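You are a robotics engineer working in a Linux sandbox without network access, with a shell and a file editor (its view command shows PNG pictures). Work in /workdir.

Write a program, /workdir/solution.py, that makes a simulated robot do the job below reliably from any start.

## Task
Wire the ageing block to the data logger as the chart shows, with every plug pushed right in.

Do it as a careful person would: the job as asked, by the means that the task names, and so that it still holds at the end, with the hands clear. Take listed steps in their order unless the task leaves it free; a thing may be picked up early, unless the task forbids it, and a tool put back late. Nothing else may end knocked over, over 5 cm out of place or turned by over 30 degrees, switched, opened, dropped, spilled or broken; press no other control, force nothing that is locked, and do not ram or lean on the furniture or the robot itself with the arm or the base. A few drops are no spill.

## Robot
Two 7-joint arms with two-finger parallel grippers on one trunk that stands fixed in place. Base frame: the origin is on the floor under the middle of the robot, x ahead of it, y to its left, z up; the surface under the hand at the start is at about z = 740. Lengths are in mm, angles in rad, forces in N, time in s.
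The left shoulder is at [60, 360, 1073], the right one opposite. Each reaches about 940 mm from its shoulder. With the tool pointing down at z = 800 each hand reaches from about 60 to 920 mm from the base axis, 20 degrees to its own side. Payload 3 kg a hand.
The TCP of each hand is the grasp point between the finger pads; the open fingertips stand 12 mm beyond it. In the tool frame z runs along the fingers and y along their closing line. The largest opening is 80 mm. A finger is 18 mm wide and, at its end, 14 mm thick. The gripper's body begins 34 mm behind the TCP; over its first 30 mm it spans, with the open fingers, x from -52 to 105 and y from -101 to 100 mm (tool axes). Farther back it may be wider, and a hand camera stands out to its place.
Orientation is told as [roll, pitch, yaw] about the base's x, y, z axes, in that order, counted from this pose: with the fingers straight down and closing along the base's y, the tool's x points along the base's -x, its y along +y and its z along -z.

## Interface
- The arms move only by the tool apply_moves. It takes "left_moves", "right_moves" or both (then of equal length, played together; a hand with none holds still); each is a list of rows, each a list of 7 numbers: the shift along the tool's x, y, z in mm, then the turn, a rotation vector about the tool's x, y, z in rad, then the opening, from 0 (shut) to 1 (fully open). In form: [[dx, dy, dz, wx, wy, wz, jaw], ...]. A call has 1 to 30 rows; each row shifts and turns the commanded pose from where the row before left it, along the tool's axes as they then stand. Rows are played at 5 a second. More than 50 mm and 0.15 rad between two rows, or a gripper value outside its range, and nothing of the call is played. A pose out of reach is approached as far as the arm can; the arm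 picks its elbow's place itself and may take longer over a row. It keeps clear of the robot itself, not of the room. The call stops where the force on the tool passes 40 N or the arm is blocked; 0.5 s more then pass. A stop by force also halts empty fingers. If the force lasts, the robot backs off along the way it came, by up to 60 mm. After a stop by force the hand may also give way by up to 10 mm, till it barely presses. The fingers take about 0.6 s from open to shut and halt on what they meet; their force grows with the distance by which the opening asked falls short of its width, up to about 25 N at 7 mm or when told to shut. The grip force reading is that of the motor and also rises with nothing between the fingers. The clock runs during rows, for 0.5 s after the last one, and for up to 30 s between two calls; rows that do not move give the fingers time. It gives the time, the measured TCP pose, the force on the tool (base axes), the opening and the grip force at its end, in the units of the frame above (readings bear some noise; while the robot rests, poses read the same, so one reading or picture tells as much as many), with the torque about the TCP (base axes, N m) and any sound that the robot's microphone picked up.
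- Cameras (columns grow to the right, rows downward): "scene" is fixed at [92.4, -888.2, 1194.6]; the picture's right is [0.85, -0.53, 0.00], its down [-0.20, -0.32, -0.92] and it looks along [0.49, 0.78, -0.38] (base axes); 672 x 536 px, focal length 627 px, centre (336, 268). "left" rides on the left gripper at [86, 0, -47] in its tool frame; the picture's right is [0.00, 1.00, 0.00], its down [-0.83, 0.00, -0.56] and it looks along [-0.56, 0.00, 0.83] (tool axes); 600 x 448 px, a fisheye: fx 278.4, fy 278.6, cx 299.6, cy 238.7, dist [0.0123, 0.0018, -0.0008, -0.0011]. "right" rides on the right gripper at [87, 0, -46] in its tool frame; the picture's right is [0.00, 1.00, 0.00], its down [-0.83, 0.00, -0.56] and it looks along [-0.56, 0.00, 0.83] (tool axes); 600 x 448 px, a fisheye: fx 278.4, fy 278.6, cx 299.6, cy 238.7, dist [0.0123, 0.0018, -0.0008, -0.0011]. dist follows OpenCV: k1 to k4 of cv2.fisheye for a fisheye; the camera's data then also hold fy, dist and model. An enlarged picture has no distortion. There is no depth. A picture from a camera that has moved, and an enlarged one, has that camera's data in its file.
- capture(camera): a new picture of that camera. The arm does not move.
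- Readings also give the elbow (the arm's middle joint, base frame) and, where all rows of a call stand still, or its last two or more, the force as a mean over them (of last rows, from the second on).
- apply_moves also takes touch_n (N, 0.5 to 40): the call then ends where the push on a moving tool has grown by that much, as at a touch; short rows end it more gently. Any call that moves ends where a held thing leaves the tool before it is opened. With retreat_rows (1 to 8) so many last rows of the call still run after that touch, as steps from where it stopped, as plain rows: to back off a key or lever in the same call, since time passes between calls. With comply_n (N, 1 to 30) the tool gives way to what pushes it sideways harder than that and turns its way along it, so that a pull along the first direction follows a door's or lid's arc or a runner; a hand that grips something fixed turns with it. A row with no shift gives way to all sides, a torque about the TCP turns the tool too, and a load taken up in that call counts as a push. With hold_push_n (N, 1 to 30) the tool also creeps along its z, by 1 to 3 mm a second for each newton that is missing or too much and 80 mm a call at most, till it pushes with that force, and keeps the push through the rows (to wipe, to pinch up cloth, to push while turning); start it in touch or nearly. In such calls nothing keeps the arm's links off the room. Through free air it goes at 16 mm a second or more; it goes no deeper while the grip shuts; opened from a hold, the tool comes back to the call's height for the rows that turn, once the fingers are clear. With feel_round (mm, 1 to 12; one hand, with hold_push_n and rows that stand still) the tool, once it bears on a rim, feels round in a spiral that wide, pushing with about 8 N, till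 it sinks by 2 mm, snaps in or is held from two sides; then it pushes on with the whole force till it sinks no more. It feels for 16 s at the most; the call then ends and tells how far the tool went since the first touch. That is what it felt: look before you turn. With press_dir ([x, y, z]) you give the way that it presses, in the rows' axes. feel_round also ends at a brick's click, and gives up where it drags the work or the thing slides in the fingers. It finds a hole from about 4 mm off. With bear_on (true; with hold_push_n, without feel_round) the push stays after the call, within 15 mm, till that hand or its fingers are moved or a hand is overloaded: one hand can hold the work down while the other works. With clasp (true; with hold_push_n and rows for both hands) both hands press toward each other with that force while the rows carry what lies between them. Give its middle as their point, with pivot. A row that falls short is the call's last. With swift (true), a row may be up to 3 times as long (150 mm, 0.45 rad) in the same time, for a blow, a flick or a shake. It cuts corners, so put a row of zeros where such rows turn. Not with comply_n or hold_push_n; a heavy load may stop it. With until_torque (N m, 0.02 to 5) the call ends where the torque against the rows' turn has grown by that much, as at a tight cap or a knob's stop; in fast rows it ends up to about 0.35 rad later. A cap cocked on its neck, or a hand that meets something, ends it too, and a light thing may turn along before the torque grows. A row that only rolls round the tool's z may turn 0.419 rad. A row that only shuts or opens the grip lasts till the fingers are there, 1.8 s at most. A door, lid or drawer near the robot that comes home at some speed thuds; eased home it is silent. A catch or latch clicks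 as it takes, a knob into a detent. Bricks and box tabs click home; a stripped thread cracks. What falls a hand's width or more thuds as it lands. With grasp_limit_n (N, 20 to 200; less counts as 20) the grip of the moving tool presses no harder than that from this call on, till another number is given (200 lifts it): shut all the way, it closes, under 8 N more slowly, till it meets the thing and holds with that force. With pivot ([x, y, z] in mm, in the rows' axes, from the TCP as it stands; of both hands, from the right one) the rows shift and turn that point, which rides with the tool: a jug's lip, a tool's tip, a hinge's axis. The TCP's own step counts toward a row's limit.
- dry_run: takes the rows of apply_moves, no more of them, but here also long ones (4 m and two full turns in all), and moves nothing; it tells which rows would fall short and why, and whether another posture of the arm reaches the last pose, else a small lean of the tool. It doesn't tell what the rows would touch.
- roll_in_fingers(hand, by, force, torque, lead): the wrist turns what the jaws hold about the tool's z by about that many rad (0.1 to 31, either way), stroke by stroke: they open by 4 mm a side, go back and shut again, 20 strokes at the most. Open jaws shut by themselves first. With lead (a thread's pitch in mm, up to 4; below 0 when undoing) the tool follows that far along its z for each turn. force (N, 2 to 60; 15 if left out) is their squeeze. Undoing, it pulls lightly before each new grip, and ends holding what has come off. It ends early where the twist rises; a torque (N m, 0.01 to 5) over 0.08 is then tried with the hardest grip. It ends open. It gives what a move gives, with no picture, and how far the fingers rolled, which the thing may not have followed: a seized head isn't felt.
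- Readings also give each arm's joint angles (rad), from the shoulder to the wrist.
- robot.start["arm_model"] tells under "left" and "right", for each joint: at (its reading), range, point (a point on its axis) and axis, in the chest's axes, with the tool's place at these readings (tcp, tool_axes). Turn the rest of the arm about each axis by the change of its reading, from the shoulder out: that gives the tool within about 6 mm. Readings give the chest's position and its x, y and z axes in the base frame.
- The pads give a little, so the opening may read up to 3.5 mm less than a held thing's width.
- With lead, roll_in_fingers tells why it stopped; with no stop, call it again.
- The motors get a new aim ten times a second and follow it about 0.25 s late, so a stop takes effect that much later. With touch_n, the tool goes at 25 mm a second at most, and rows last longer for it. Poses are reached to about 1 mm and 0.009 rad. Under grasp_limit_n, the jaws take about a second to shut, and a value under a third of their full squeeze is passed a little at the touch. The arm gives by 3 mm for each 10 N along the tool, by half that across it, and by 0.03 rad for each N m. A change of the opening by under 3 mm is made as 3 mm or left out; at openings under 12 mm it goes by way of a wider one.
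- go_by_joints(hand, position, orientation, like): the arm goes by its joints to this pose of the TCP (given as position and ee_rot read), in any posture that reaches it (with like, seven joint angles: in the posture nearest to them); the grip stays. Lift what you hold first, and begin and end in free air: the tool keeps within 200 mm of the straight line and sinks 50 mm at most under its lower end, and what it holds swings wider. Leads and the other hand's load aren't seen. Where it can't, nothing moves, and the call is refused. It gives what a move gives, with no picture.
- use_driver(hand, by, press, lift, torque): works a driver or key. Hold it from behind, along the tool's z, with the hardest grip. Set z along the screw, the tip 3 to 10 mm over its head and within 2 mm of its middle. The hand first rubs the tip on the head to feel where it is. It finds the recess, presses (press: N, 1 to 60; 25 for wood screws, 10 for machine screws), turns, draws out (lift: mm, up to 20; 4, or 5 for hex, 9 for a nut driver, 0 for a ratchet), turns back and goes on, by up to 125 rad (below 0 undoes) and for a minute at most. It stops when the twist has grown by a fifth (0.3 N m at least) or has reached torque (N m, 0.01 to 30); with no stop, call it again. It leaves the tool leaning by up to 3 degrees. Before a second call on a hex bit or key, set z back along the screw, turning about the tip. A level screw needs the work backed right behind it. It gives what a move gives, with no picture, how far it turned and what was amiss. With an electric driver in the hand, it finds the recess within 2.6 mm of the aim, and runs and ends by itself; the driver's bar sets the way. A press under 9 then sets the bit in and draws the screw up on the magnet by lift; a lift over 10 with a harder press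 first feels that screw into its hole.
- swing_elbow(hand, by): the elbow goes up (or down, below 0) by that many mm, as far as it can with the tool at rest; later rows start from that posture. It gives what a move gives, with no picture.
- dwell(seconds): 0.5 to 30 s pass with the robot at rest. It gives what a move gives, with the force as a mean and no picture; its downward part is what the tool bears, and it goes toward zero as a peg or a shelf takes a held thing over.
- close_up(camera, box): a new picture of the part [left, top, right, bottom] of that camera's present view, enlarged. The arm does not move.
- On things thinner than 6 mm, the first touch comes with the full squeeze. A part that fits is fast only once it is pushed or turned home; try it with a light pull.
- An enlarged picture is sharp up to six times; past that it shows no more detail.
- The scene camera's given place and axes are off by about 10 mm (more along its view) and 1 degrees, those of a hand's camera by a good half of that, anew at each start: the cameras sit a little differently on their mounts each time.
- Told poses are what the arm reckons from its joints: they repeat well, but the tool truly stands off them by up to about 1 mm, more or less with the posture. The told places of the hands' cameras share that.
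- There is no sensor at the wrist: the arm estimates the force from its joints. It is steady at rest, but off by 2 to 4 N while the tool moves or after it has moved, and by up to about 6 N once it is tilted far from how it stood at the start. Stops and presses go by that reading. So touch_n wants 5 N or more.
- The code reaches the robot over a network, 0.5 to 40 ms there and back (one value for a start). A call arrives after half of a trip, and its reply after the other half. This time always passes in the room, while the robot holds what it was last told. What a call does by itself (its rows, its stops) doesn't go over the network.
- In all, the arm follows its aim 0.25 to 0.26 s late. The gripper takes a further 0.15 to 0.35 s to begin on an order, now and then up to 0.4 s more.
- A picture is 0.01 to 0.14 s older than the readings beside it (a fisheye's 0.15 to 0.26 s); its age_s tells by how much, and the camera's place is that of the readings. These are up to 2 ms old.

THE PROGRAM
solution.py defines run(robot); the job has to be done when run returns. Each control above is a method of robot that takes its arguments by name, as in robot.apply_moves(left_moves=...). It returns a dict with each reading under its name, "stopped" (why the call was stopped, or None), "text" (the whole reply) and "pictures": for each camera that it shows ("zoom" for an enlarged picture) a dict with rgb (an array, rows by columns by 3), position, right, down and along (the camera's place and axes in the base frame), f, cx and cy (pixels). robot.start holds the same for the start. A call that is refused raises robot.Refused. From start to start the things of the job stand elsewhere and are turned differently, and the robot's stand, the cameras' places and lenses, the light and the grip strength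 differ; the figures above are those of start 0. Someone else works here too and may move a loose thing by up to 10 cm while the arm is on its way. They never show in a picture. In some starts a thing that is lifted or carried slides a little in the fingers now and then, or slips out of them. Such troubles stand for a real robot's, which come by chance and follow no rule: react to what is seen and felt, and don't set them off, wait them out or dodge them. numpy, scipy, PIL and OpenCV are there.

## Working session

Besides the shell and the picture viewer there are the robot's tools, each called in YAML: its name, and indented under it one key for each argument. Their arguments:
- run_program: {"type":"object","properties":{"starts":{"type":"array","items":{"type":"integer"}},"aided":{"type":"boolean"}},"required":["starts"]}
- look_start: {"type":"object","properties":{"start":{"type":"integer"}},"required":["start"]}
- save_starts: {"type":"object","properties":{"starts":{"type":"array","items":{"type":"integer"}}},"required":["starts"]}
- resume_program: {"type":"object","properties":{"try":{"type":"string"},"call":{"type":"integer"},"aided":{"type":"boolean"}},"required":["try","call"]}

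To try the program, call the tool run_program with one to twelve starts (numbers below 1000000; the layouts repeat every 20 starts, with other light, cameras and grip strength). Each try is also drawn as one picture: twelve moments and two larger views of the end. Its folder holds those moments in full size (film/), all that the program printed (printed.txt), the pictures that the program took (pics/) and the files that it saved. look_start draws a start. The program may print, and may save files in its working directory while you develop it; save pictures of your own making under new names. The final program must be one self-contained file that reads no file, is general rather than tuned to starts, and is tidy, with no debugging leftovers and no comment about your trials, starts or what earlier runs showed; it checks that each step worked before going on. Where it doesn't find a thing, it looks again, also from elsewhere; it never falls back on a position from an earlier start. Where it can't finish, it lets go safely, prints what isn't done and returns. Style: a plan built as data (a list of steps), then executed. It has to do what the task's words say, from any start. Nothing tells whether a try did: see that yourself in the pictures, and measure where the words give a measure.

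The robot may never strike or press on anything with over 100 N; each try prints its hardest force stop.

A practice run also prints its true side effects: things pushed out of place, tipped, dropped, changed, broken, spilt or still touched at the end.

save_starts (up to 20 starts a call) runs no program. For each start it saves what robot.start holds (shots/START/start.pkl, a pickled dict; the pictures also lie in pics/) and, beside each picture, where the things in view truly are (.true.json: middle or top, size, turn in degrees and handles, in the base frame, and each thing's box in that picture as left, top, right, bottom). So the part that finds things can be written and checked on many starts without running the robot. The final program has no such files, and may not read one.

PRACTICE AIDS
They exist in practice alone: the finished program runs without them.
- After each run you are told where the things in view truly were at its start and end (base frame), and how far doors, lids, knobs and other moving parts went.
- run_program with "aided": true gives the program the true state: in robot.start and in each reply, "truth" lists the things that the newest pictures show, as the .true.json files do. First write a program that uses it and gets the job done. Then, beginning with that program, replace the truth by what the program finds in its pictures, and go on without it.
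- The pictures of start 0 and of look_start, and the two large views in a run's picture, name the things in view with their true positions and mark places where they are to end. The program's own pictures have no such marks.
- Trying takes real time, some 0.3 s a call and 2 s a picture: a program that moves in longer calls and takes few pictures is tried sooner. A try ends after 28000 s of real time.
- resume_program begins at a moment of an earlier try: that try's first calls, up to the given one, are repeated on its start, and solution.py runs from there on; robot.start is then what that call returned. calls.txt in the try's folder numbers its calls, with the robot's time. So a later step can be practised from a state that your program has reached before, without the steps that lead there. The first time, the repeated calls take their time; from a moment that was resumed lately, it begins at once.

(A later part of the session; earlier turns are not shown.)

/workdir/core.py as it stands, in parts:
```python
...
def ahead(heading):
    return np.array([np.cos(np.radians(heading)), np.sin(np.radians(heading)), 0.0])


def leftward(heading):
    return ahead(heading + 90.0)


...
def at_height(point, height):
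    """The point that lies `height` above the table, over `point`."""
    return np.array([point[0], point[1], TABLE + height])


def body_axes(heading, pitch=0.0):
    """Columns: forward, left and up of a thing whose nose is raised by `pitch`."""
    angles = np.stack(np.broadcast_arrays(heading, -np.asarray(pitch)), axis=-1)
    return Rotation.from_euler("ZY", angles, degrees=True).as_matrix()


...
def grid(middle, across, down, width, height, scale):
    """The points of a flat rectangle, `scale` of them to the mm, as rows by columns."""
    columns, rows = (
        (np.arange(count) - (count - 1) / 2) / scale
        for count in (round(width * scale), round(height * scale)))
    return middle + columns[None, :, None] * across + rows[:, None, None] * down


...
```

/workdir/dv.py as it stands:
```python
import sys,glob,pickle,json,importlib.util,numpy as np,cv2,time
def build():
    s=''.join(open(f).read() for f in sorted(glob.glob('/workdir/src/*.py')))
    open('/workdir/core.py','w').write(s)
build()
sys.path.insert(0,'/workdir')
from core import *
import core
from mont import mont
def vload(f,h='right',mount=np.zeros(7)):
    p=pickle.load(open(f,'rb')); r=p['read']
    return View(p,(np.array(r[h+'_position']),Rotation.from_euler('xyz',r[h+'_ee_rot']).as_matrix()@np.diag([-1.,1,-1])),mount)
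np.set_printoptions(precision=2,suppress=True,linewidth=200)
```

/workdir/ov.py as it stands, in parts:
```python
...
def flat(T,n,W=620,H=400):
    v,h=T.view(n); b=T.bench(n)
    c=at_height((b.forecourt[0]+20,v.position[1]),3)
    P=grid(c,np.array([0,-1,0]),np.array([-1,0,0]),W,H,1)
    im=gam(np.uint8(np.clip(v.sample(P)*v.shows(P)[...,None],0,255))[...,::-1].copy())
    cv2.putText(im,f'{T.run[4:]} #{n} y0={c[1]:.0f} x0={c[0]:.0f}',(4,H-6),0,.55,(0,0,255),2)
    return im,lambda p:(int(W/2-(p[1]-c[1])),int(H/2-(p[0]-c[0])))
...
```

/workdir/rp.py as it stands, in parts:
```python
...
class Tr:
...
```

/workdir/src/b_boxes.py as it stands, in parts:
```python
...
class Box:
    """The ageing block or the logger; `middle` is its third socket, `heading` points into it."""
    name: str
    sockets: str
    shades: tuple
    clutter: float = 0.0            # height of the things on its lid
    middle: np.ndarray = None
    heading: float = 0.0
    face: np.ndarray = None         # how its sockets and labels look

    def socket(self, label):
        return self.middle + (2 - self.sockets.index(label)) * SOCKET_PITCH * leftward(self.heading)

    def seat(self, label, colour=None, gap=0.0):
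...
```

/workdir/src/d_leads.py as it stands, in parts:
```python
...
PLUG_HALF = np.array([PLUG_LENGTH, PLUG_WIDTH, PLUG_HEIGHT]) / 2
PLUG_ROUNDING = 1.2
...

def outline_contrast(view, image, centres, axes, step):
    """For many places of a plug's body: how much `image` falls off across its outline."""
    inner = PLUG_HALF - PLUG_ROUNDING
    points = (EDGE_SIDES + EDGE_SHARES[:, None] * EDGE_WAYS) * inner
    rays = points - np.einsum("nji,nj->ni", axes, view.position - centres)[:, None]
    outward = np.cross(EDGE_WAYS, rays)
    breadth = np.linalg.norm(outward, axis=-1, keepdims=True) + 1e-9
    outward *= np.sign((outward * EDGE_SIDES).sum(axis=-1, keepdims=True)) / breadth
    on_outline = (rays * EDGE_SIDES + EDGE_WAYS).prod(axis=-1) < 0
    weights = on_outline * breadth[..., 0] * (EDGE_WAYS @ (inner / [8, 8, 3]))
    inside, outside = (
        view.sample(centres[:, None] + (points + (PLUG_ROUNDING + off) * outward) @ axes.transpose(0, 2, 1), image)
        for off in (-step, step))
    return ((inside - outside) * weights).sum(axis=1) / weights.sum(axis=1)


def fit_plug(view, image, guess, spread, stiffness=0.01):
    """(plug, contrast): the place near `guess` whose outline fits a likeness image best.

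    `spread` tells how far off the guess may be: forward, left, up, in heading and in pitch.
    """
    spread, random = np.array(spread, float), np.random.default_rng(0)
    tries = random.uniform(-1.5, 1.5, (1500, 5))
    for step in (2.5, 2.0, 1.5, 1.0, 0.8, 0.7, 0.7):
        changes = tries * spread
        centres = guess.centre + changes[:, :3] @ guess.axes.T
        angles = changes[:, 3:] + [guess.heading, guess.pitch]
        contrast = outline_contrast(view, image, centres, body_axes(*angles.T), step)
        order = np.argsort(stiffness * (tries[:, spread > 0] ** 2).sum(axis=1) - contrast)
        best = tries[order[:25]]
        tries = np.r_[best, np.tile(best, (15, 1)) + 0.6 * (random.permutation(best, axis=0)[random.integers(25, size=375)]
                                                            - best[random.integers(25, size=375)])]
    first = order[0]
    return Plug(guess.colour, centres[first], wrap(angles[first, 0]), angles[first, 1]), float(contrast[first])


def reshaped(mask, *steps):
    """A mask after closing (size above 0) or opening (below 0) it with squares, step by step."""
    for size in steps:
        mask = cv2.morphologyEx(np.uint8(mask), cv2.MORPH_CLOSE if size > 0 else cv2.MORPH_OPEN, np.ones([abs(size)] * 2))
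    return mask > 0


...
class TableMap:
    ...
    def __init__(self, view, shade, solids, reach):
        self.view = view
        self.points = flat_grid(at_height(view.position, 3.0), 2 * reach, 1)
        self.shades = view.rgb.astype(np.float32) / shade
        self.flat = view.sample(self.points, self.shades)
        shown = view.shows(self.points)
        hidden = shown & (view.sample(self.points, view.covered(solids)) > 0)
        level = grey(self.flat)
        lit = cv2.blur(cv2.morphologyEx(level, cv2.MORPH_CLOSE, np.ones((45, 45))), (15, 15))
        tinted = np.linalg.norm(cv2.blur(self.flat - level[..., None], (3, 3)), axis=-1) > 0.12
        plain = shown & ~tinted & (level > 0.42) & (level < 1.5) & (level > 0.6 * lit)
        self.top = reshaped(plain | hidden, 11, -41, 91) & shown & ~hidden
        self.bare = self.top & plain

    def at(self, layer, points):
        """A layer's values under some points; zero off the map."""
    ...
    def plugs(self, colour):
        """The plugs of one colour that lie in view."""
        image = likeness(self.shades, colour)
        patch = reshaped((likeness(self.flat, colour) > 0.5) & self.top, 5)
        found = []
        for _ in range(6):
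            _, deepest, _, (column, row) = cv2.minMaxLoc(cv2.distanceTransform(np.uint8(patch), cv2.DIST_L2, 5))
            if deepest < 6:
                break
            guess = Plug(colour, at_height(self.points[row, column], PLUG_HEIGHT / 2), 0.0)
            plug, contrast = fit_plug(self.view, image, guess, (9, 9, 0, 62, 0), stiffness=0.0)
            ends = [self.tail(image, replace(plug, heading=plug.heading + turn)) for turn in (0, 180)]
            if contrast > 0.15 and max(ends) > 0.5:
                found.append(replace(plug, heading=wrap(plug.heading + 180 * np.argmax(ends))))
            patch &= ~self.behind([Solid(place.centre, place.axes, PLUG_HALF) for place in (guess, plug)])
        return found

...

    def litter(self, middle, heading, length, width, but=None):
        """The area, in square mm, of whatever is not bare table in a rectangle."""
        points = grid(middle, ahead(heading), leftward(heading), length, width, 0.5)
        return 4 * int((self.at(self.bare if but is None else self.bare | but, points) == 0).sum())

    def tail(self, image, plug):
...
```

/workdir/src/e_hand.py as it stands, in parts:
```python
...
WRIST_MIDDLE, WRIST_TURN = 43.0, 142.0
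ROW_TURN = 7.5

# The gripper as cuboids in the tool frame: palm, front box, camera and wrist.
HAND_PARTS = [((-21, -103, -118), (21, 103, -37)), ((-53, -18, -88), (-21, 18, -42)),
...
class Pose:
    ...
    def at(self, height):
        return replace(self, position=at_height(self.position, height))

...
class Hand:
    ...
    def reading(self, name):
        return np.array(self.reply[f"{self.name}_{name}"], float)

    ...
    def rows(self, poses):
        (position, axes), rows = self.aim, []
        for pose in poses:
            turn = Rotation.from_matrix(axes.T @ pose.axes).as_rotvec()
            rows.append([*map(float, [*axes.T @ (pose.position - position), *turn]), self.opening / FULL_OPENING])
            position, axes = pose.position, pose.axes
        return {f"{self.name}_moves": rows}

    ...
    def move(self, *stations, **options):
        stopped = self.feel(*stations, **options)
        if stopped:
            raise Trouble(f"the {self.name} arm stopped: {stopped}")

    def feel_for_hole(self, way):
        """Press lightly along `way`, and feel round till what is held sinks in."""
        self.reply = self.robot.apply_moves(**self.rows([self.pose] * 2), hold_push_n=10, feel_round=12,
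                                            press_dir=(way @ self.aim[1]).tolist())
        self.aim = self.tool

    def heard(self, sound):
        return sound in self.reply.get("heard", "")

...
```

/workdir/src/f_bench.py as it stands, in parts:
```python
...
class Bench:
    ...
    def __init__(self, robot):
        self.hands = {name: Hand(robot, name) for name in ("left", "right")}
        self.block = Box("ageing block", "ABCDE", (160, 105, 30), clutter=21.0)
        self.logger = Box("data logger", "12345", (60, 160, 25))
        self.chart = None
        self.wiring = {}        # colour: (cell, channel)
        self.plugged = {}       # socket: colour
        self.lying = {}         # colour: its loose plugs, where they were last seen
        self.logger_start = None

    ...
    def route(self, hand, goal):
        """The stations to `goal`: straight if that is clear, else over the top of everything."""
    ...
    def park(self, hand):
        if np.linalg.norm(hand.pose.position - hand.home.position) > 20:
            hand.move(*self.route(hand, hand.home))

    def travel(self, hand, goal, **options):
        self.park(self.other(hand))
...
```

View /workdir/v/m.png

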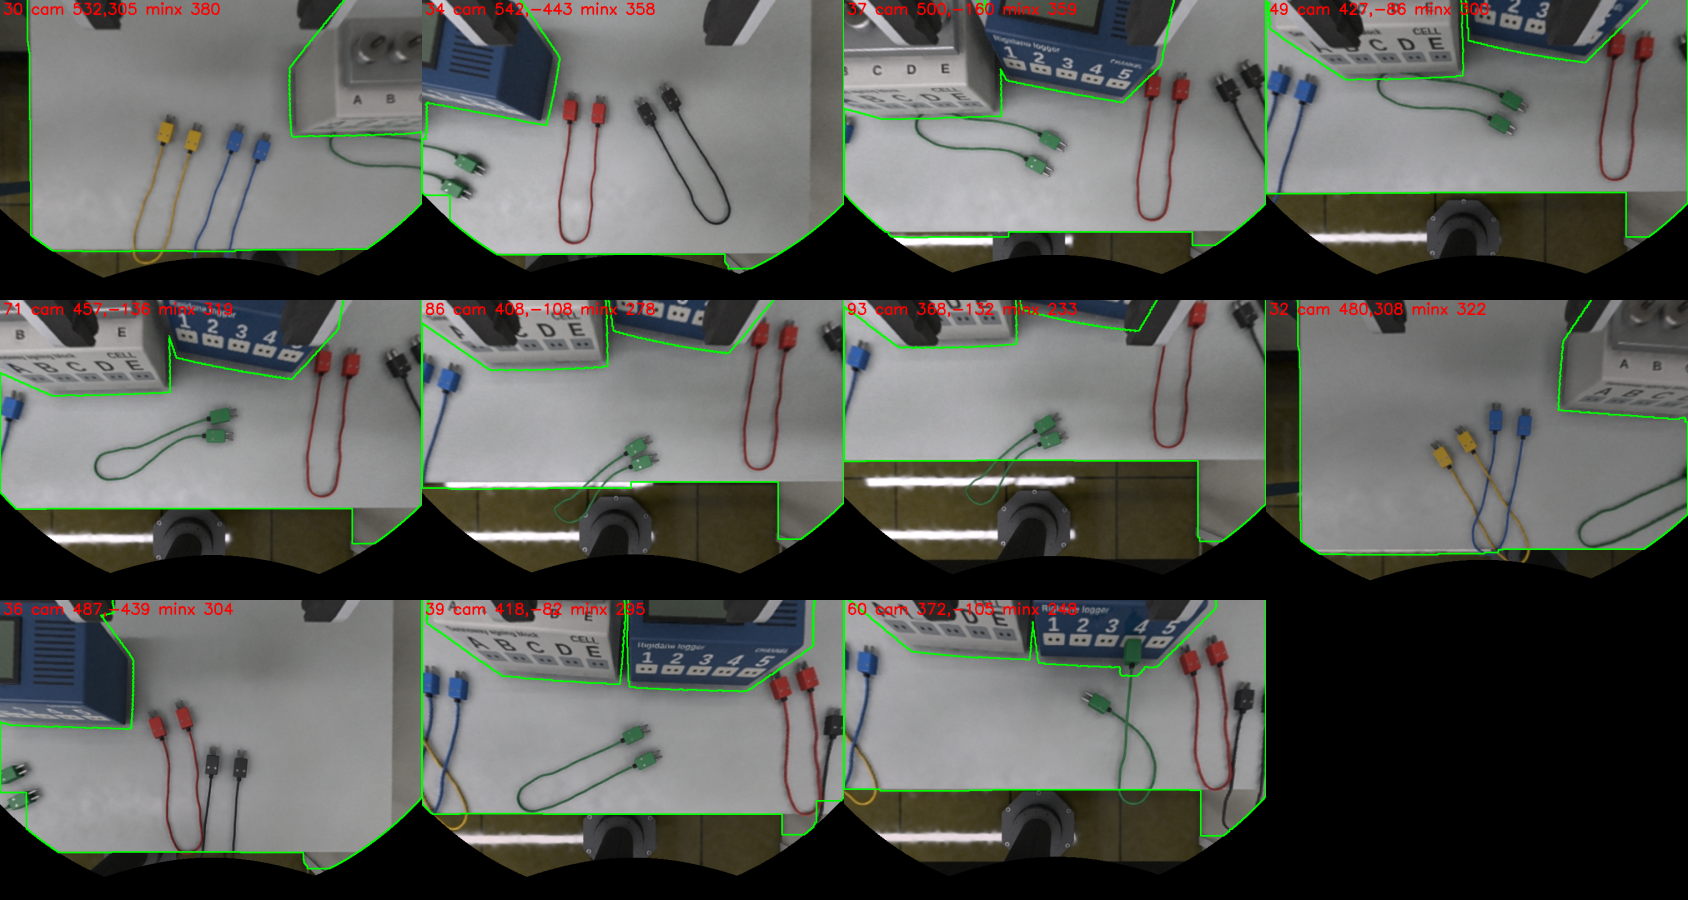

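```bash
cd /workdir; rm -rf src_old2; cp -r src src_old2; python - <<'E'
import re
def sub(f,a,b):
    s=open(f).read(); assert s.count(a)==1,(f,a,s.count(a)); open(f,'w').write(s.replace(a,b))
D='src/d_leads.py'
sub(D,'''def outline_contrast(view, image, centres, axes, step):
    """For many places of a plug's body: how much `image` falls off across its outline."""
    inner = PLUG_HALF - PLUG_ROUNDING
''','''def outline_contrast(view, image, centres, axes, half, step):
    """For many places of a plug's body: how much `image` falls off across its outline."""
    inner = half - PLUG_ROUNDING
''')
sub(D,'def fit_plug(view, image, guess, spread, stiffness=0.01):','def fit_plug(view, image, guess, spread, stiffness=0.01, half=PLUG_HALF):')
sub(D,'body_axes(*angles.T), step)','body_axes(*angles.T), half, step)')
sub(D,'''def reshaped(mask''','''def fit_lying(view, image, guess, spread, stiffness=0.01):
    """The same for a plug on the table, which may lie on its side; the centre is given as if it lay flat."""
    fits = [fit_plug(view, image, replace(guess, centre=at_height(guess.centre, half[2])), spread, stiffness, half)
            for half in (PLUG_HALF, PLUG_HALF[[0, 2, 1]])]
    plug, contrast = fits[0] if fits[0][1] > 0.9 * fits[1][1] else fits[1]
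    return replace(plug, centre=at_height(plug.centre, PLUG_HEIGHT / 2)), contrast


def reshaped(mask''')
sub(D,'''        self.bare = self.top & plain
''','''        self.bare = self.top & plain
        self.low = ~reshaped(~self.bare, -8)     # nothing bulkier than a cord
''')
sub(D,'if deepest < 6:','if deepest < 5.5:')
sub(D,'plug, contrast = fit_plug(self.view, image, guess, (9, 9, 0, 62, 0), stiffness=0.0)','plug, contrast = fit_lying(self.view, image, guess, (9, 9, 0, 62, 0), stiffness=0.0)')
sub(D,'''    def litter(self, middle, heading, length, width, but=None):
        """The area, in square mm, of whatever is not bare table in a rectangle."""
        points = grid(middle, ahead(heading), leftward(heading), length, width, 0.5)
        return 4 * int((self.at(self.bare if but is None else self.bare | but, points) == 0).sum())
''','''    def outside(self, layer, middle, heading, length, width):
        """The area, in square mm, of a rectangle that a layer does not cover."""
        points = grid(middle, ahead(heading), leftward(heading), length, width, 0.5)
        return 4 * int((self.at(layer, points) == 0).sum())
''')
H='src/e_hand.py'
sub(H,'''ROW_TURN = 7.5
''','''ROW_TURN = 7.5
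HOME_JOINTS = [-2.0, 1.3, 2.0, 2.5, -1.0, 1.6, 0.5]     # rad; from here the arm gets all over the bench
''')
sub(H,'''    def feel_for_hole(self, way):
        """Press lightly along `way`, and feel round till what is held sinks in."""
        self.reply = self.robot.apply_moves(**self.rows([self.pose] * 2), hold_push_n=10, feel_round=12,
                                            press_dir=(way @ self.aim[1]).tolist())
        self.aim = self.tool
''','''    def unwind(self):
        """At home: take up the usual posture again."""
        if np.abs(self.reading("joint angles") - HOME_JOINTS).max() > 1.0:
            self.reply = self.robot.go_by_joints(hand=self.name, position=self.reading("position").tolist(),
                                                 orientation=self.reading("ee_rot").tolist(), like=HOME_JOINTS)
            self.aim = self.tool

    def feel_for_hole(self, way):
        """Press lightly along `way` and feel round; tells whether what is held sank in."""
        self.reply = self.robot.apply_moves(**self.rows([self.pose] * 2), hold_push_n=10, feel_round=12,
                                            press_dir=(way @ self.aim[1]).tolist())
        self.aim = self.tool
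        return "sank" in (self.reply["stopped"] or "") or self.heard("snap")
''')
B='src/f_bench.py'
sub(B,'''            hand.move(*self.route(hand, hand.home))
''','''            hand.move(*self.route(hand, hand.home))
            hand.unwind()
''')
sub(B,'''Box("ageing block", "ABCDE", (160, 105, 30), clutter=21.0)''','''Box("ageing block", "ABCDE", (160, 105, 30), firmness=35.0, clutter=21.0)''')
sub(B,'''Box("data logger", "12345", (60, 160, 25))''','''Box("data logger", "12345", (60, 160, 25), firmness=9.0)''')
sub('src/b_boxes.py','''    clutter: float''','''    firmness: float                 # N of pushing, beyond what a plug needs, that it takes without sliding
    clutter: float''')
E
grep -n "joint" runs/028_start10/log.txt | head -3 | cut -c1-400; python t16.py 2>&1 | head -5; cat t16.py
```

```text
1:#35  go_by_joints 
9:left_joint angles: [-2.251, 1.367, 2.084, 2.705, -1.025, 1.592, 0.513]
17:right_joint angles: [1.169, 0.564, -1.417, 2.122, 0.506, 1.248, -0.536]
Traceback (most recent call last):
  File "/workdir/t16.py", line 2, in <module>
    T=Tr(sys.argv[1]); last={}
         ~~~~~~~~^^^
IndexError: list index out of range
from rp import *
T=Tr(sys.argv[1]); last={}
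for n,(name,k,o) in T.R.items():
    if name not in('apply_moves','go_by_joints'): continue
    h=k.get('hand') or ('left' if 'left_moves' in k else 'right')
    q=np.array(o[h+'_joint angles'])
    if h not in last or np.abs(q-last[h])[:3].max()>float(sys.argv[2]):
        print(n,h[0],np.int32(o[h+'_position']),np.int32(np.degrees(o[h+'_ee_rot']))[1:],q.round(1),np.int32(o[h+'_elbow']),round(o['time_s'])); last[h]=q
    if n>int(sys.argv[3]): break
```

```bash
cd /workdir; python - <<'E'
from rp import *
for run in ('026_start10','028_start10','026_start0'):
    T=Tr(run)
    for n,(name,k,o) in T.R.items():
        if name in('apply_moves','go_by_joints'):
            h=k.get('hand') or ('left' if 'left_moves' in k else 'right')
            if abs(o[h+'_position'][0]-370)<5 and abs(abs(o[h+'_position'][1])-470)<5: print(run,n,h,name[:2],np.round(o[h+'_joint angles'],1),o['time_s'])
E
```

```text
026_start10 1 right ap [-0.2 -0.7 -0.2  2.8 -0.1  1.  -0.2] 1.6
026_start10 14 left ap [-2.2  1.4  2.1  2.7 -1.   1.6  0.5] 23.0
026_start10 29 right ap [ 1.9  0.9 -2.3  2.8  0.7  1.2 -0.9] 48.6
026_start10 33 left ap [-2.3  1.4  2.1  2.7 -1.   1.6  0.5] 53.7
026_start10 40 right ap [ 2.1  0.8 -2.5  2.8  0.5  1.1 -0.8] 64.0
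026_start10 57 left ap [-2.2  1.4  2.1  2.7 -1.1  1.7  0.5] 95.5
026_start10 74 right ap [ 2.2  0.8 -2.5  2.8  0.5  1.1 -0.8] 119.7
026_start10 85 left ap [-0.2 -0.6 -0.1  2.8 -0.1  1.  -0.3] 140.5
026_start10 89 right ap [ 2.1  0.8 -2.5  2.8  0.5  1.1 -0.8] 144.7
026_start10 105 left ap [-0.5 -0.6  0.2  2.8  0.1  1.  -0.4] 176.1
026_start10 127 right ap [ 2.   0.8 -2.4  2.8  0.6  1.1 -0.8] 210.9
026_start10 138 left ap [-0.2 -0.6 -0.1  2.8 -0.1  1.  -0.3] 233.1
026_start10 142 right ap [ 2.   0.8 -2.4  2.8  0.6  1.1 -0.8] 236.6
026_start10 179 left ap [-0.5 -0.6  0.2  2.8  0.1  1.  -0.5] 299.1
026_start10 233 left ap [-0.5 -0.6  0.2  2.8  0.1  1.  -0.4] 415.2
026_start10 281 right ap [ 2.1  0.8 -2.5  2.8  0.5  1.1 -0.8] 497.6
026_start10 285 left ap [-0.5 -0.6  0.2  2.8  0.1  1.  -0.5] 502.4
026_start10 301 right ap [ 2.   0.8 -2.4  2.8  0.6  1.1 -0.8] 534.0
026_start10 330 left ap [-0.  -0.7 -0.3  2.8 -0.2  1.  -0.2] 576.6
026_start10 341 right ap [ 1.9  0.9 -2.3  2.8  0.7  1.2 -0.9] 600.0
026_start10 361 left ap [ 0.2 -0.7 -0.6  2.8 -0.4  1.1  0. ] 632.8
026_start10 371 left ap [ 0.2 -0.8 -0.6  2.8 -0.4  1.1  0. ] 646.1
026_start10 375 right ap [ 1.8  1.  -2.2  2.8  0.8  1.3 -1. ] 658.2
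026_start10 382 left ap [ 0.2 -0.7 -0.6  2.8 -0.4  1.   0. ] 666.0
026_start10 392 left ap [ 0.2 -0.7 -0.6  2.8 -0.4  1.   0. ] 678.7
026_start10 396 right ap [ 1.8  1.  -2.2  2.8  0.8  1.3 -1. ] 690.2
026_start10 403 left ap [ 0.2 -0.7 -0.5  2.8 -0.4  1.  -0. ] 698.1
026_start10 413 left ap [ 0.2 -0.7 -0.5  2.8 -0.4  1.  -0. ] 710.7
028_start10 35 left go [-2.3  1.4  2.1  2.7 -1.   1.6  0.5] 60.0
026_start0 1 right ap [-0.2 -0.7 -0.2  2.8 -0.1  1.  -0.2] 1.5
026_start0 14 left ap [ 0.8 -1.2 -1.   2.7 -0.9  1.4  0.4] 24.1
026_start0 27 right ap [-2.3  1.4  2.1  2.7 -1.   1.6  0.5] 45.8
026_start0 31 left ap [ 0.7 -1.2 -1.   2.7 -0.9  1.4  0.4] 51.5
026_start0 50 right ap [-2.2  1.4  2.1  2.7 -1.1  1.7  0.5] 76.2
026_start0 65 right ap [-2.2  1.4  2.1  2.7 -1.1  1.7  0.6] 100.9
026_start0 66 left ap [ 0.8 -1.3 -1.   2.7 -1.   1.5  0.5] 104.8
026_start0 72 right ap [-2.2  1.4  2.1  2.7 -1.1  1.7  0.6] 113.7
026_start0 83 left ap [ 0.5 -0.9 -0.8  2.8 -0.7  1.2  0.2] 136.2
026_start0 87 left ap [ 0.5 -0.9 -0.8  2.8 -0.7  1.2  0.2] 140.5
026_start0 94 left ap [ 0.5 -0.9 -0.8  2.8 -0.7  1.2  0.2] 147.8
```

```bash
cd /workdir; python t16.py 026_start10 0.7 200 | grep " l " ; python t16.py 026_start0 0.7 200 | grep " l "; grep -n "fell short\|short" runs/026_start*/log.txt | cut -c1-200 | head
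```

```text
2 l [ 459  479 1000] [24  0] [-0.  -0.1 -0.2  2.3 -0.1  1.3 -0.2] [ 122  379 1393] 5
6 l [420   0 949] [-31   0] [-0.  -0.   0.8  2.5 -1.   0.5  1.7] [ 116  299 1389] 9
12 l [ 436 -178  890] [-37  -1] [ 0.1  0.9  1.1  1.9 -1.7  1.2  2. ] [ 318  258 1244] 19
14 l [ 368  469 1018] [0 0] [-2.2  1.4  2.1  2.7 -1.   1.6  0.5] [ -75  642 1165] 23
31 l [554 303 973] [14  0] [-1.2  1.   1.6  2.1 -0.9  1.5  0.8] [ 224  589 1237] 51
33 l [ 369  470 1019] [0 0] [-2.3  1.4  2.1  2.7 -1.   1.6  0.5] [ -75  641 1170] 54
42 l [470 -74 841] [-19 -64] [-0.5  1.3  1.3  2.1 -1.7  0.9  0.6] [ 371  434 1138] 68
57 l [ 371  470 1020] [0 0] [-2.2  1.4  2.1  2.7 -1.1  1.7  0.5] [ -68  648 1154] 96
76 l [ 405 -209  837] [ 0 -8] [ 0.1  1.2  1.2  1.7 -1.2  1.2  1.5] [ 351  246 1168] 124
82 l [ 342 -274  757] [ 0 29] [ 0.8  1.   0.4  1.5 -0.5  0.8  2. ] [ 251  123 1191] 133
85 l [ 367  471 1019] [0 0] [-0.2 -0.6 -0.1  2.8 -0.1  1.  -0.3] [ -65  342 1374] 140
91 l [ 377 -278  840] [-19 -11] [ 0.7  0.8  0.6  1.6 -1.   0.8  1.6] [ 252  151 1234] 150
105 l [ 370  470 1018] [0 0] [-0.5 -0.6  0.2  2.8  0.1  1.  -0.4] [ -43  289 1375] 176
129 l [ 483 -349  839] [-19 -34] [ 0.7  1.2  0.6  1.1 -0.9  0.8  0.9] [ 271  119 1134] 216
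138 l [ 370  469 1021] [0 0] [-0.2 -0.6 -0.1  2.8 -0.1  1.  -0.3] [ -63  339 1375] 233
144 l [ 397 -356  841] [-19 -46] [ 0.8  1.   0.5  1.3 -0.8  0.6  0.8] [ 244  116 1186] 242
149 l [502 135 865] [-20  -4] [ 0.3  0.2  0.1  2.5 -0.9  0.1  1.2] [ 194  312 1367] 253
165 l [547 226 756] [-20  -6] [ 0.7  0.7 -0.6  2.3 -1.2 -0.4  1.4] [ 279  224 1273] 275
167 l [493  17 864] [-19  -3] [ 0.4  0.3  0.2  2.3 -0.9  0.3  1.4] [ 214  275 1348] 280
177 l [574 277 973] [14  0] [-0.3  0.2  0.5  2.1 -0.1  1.1  0.2] [ 197  366 1369] 296
179 l [ 369  469 1018] [0 0] [-0.5 -0.6  0.2  2.8  0.1  1.  -0.5] [ -42  285 1374] 299
2 l [ 459  480 1000] [24  0] [-0.  -0.1 -0.2  2.3 -0.1  1.3 -0.2] [ 123  378 1393] 5
6 l [421   0 949] [-31   0] [-0.  -0.   0.8  2.5 -1.   0.5  1.7] [ 117  301 1389] 9
10 l [468  42 890] [-37   2] [ 2.   0.6 -1.3  2.6 -0.4 -0.1  1.3] [  50  150 1323] 17
14 l [ 370  470 1020] [0 0] [ 0.8 -1.2 -1.   2.7 -0.9  1.4  0.4] [ -91  600 1236] 24
29 l [601 305 973] [14  0] [ 2.1 -0.8 -1.8  1.9 -0.7  1.4  0.6] [ 242  523 1288] 48
31 l [ 370  469 1020] [0 0] [ 0.7 -1.2 -1.   2.7 -0.9  1.4  0.4] [ -93  593 1243] 52
52 l [ 505 -119  839] [ -19 -119] [ 2.9 -1.3 -1.9  1.8 -1.1  0.9 -0.8] [ 380  371 1134] 81
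66 l [ 369  469 1020] [0 0] [ 0.8 -1.3 -1.   2.7 -1.   1.5  0.5] [ -84  621 1203] 105
74 l [ 537 -108  838] [  0 -96] [ 1.1  0.7 -0.3  1.7  0.3  0.8 -1.1] [ 211  143 1266] 119
83 l [ 369  469 1020] [0 0] [ 0.5 -0.9 -0.8  2.8 -0.7  1.2  0.2] [-101  518 1309] 136
runs/026_start0/log.txt:63:#57 insert/carry l 22 [528.1, -156.3, 864.9] [0, -20, -69] F [0.6, -1.6, 0.7] w 21.3  ['left hand out of reach, approached as far as the arm can: row 13 (row 13: joint 1, 2 
runs/026_start0/log.txt:64:!! connect green 4: the left arm stopped: it fell short
```

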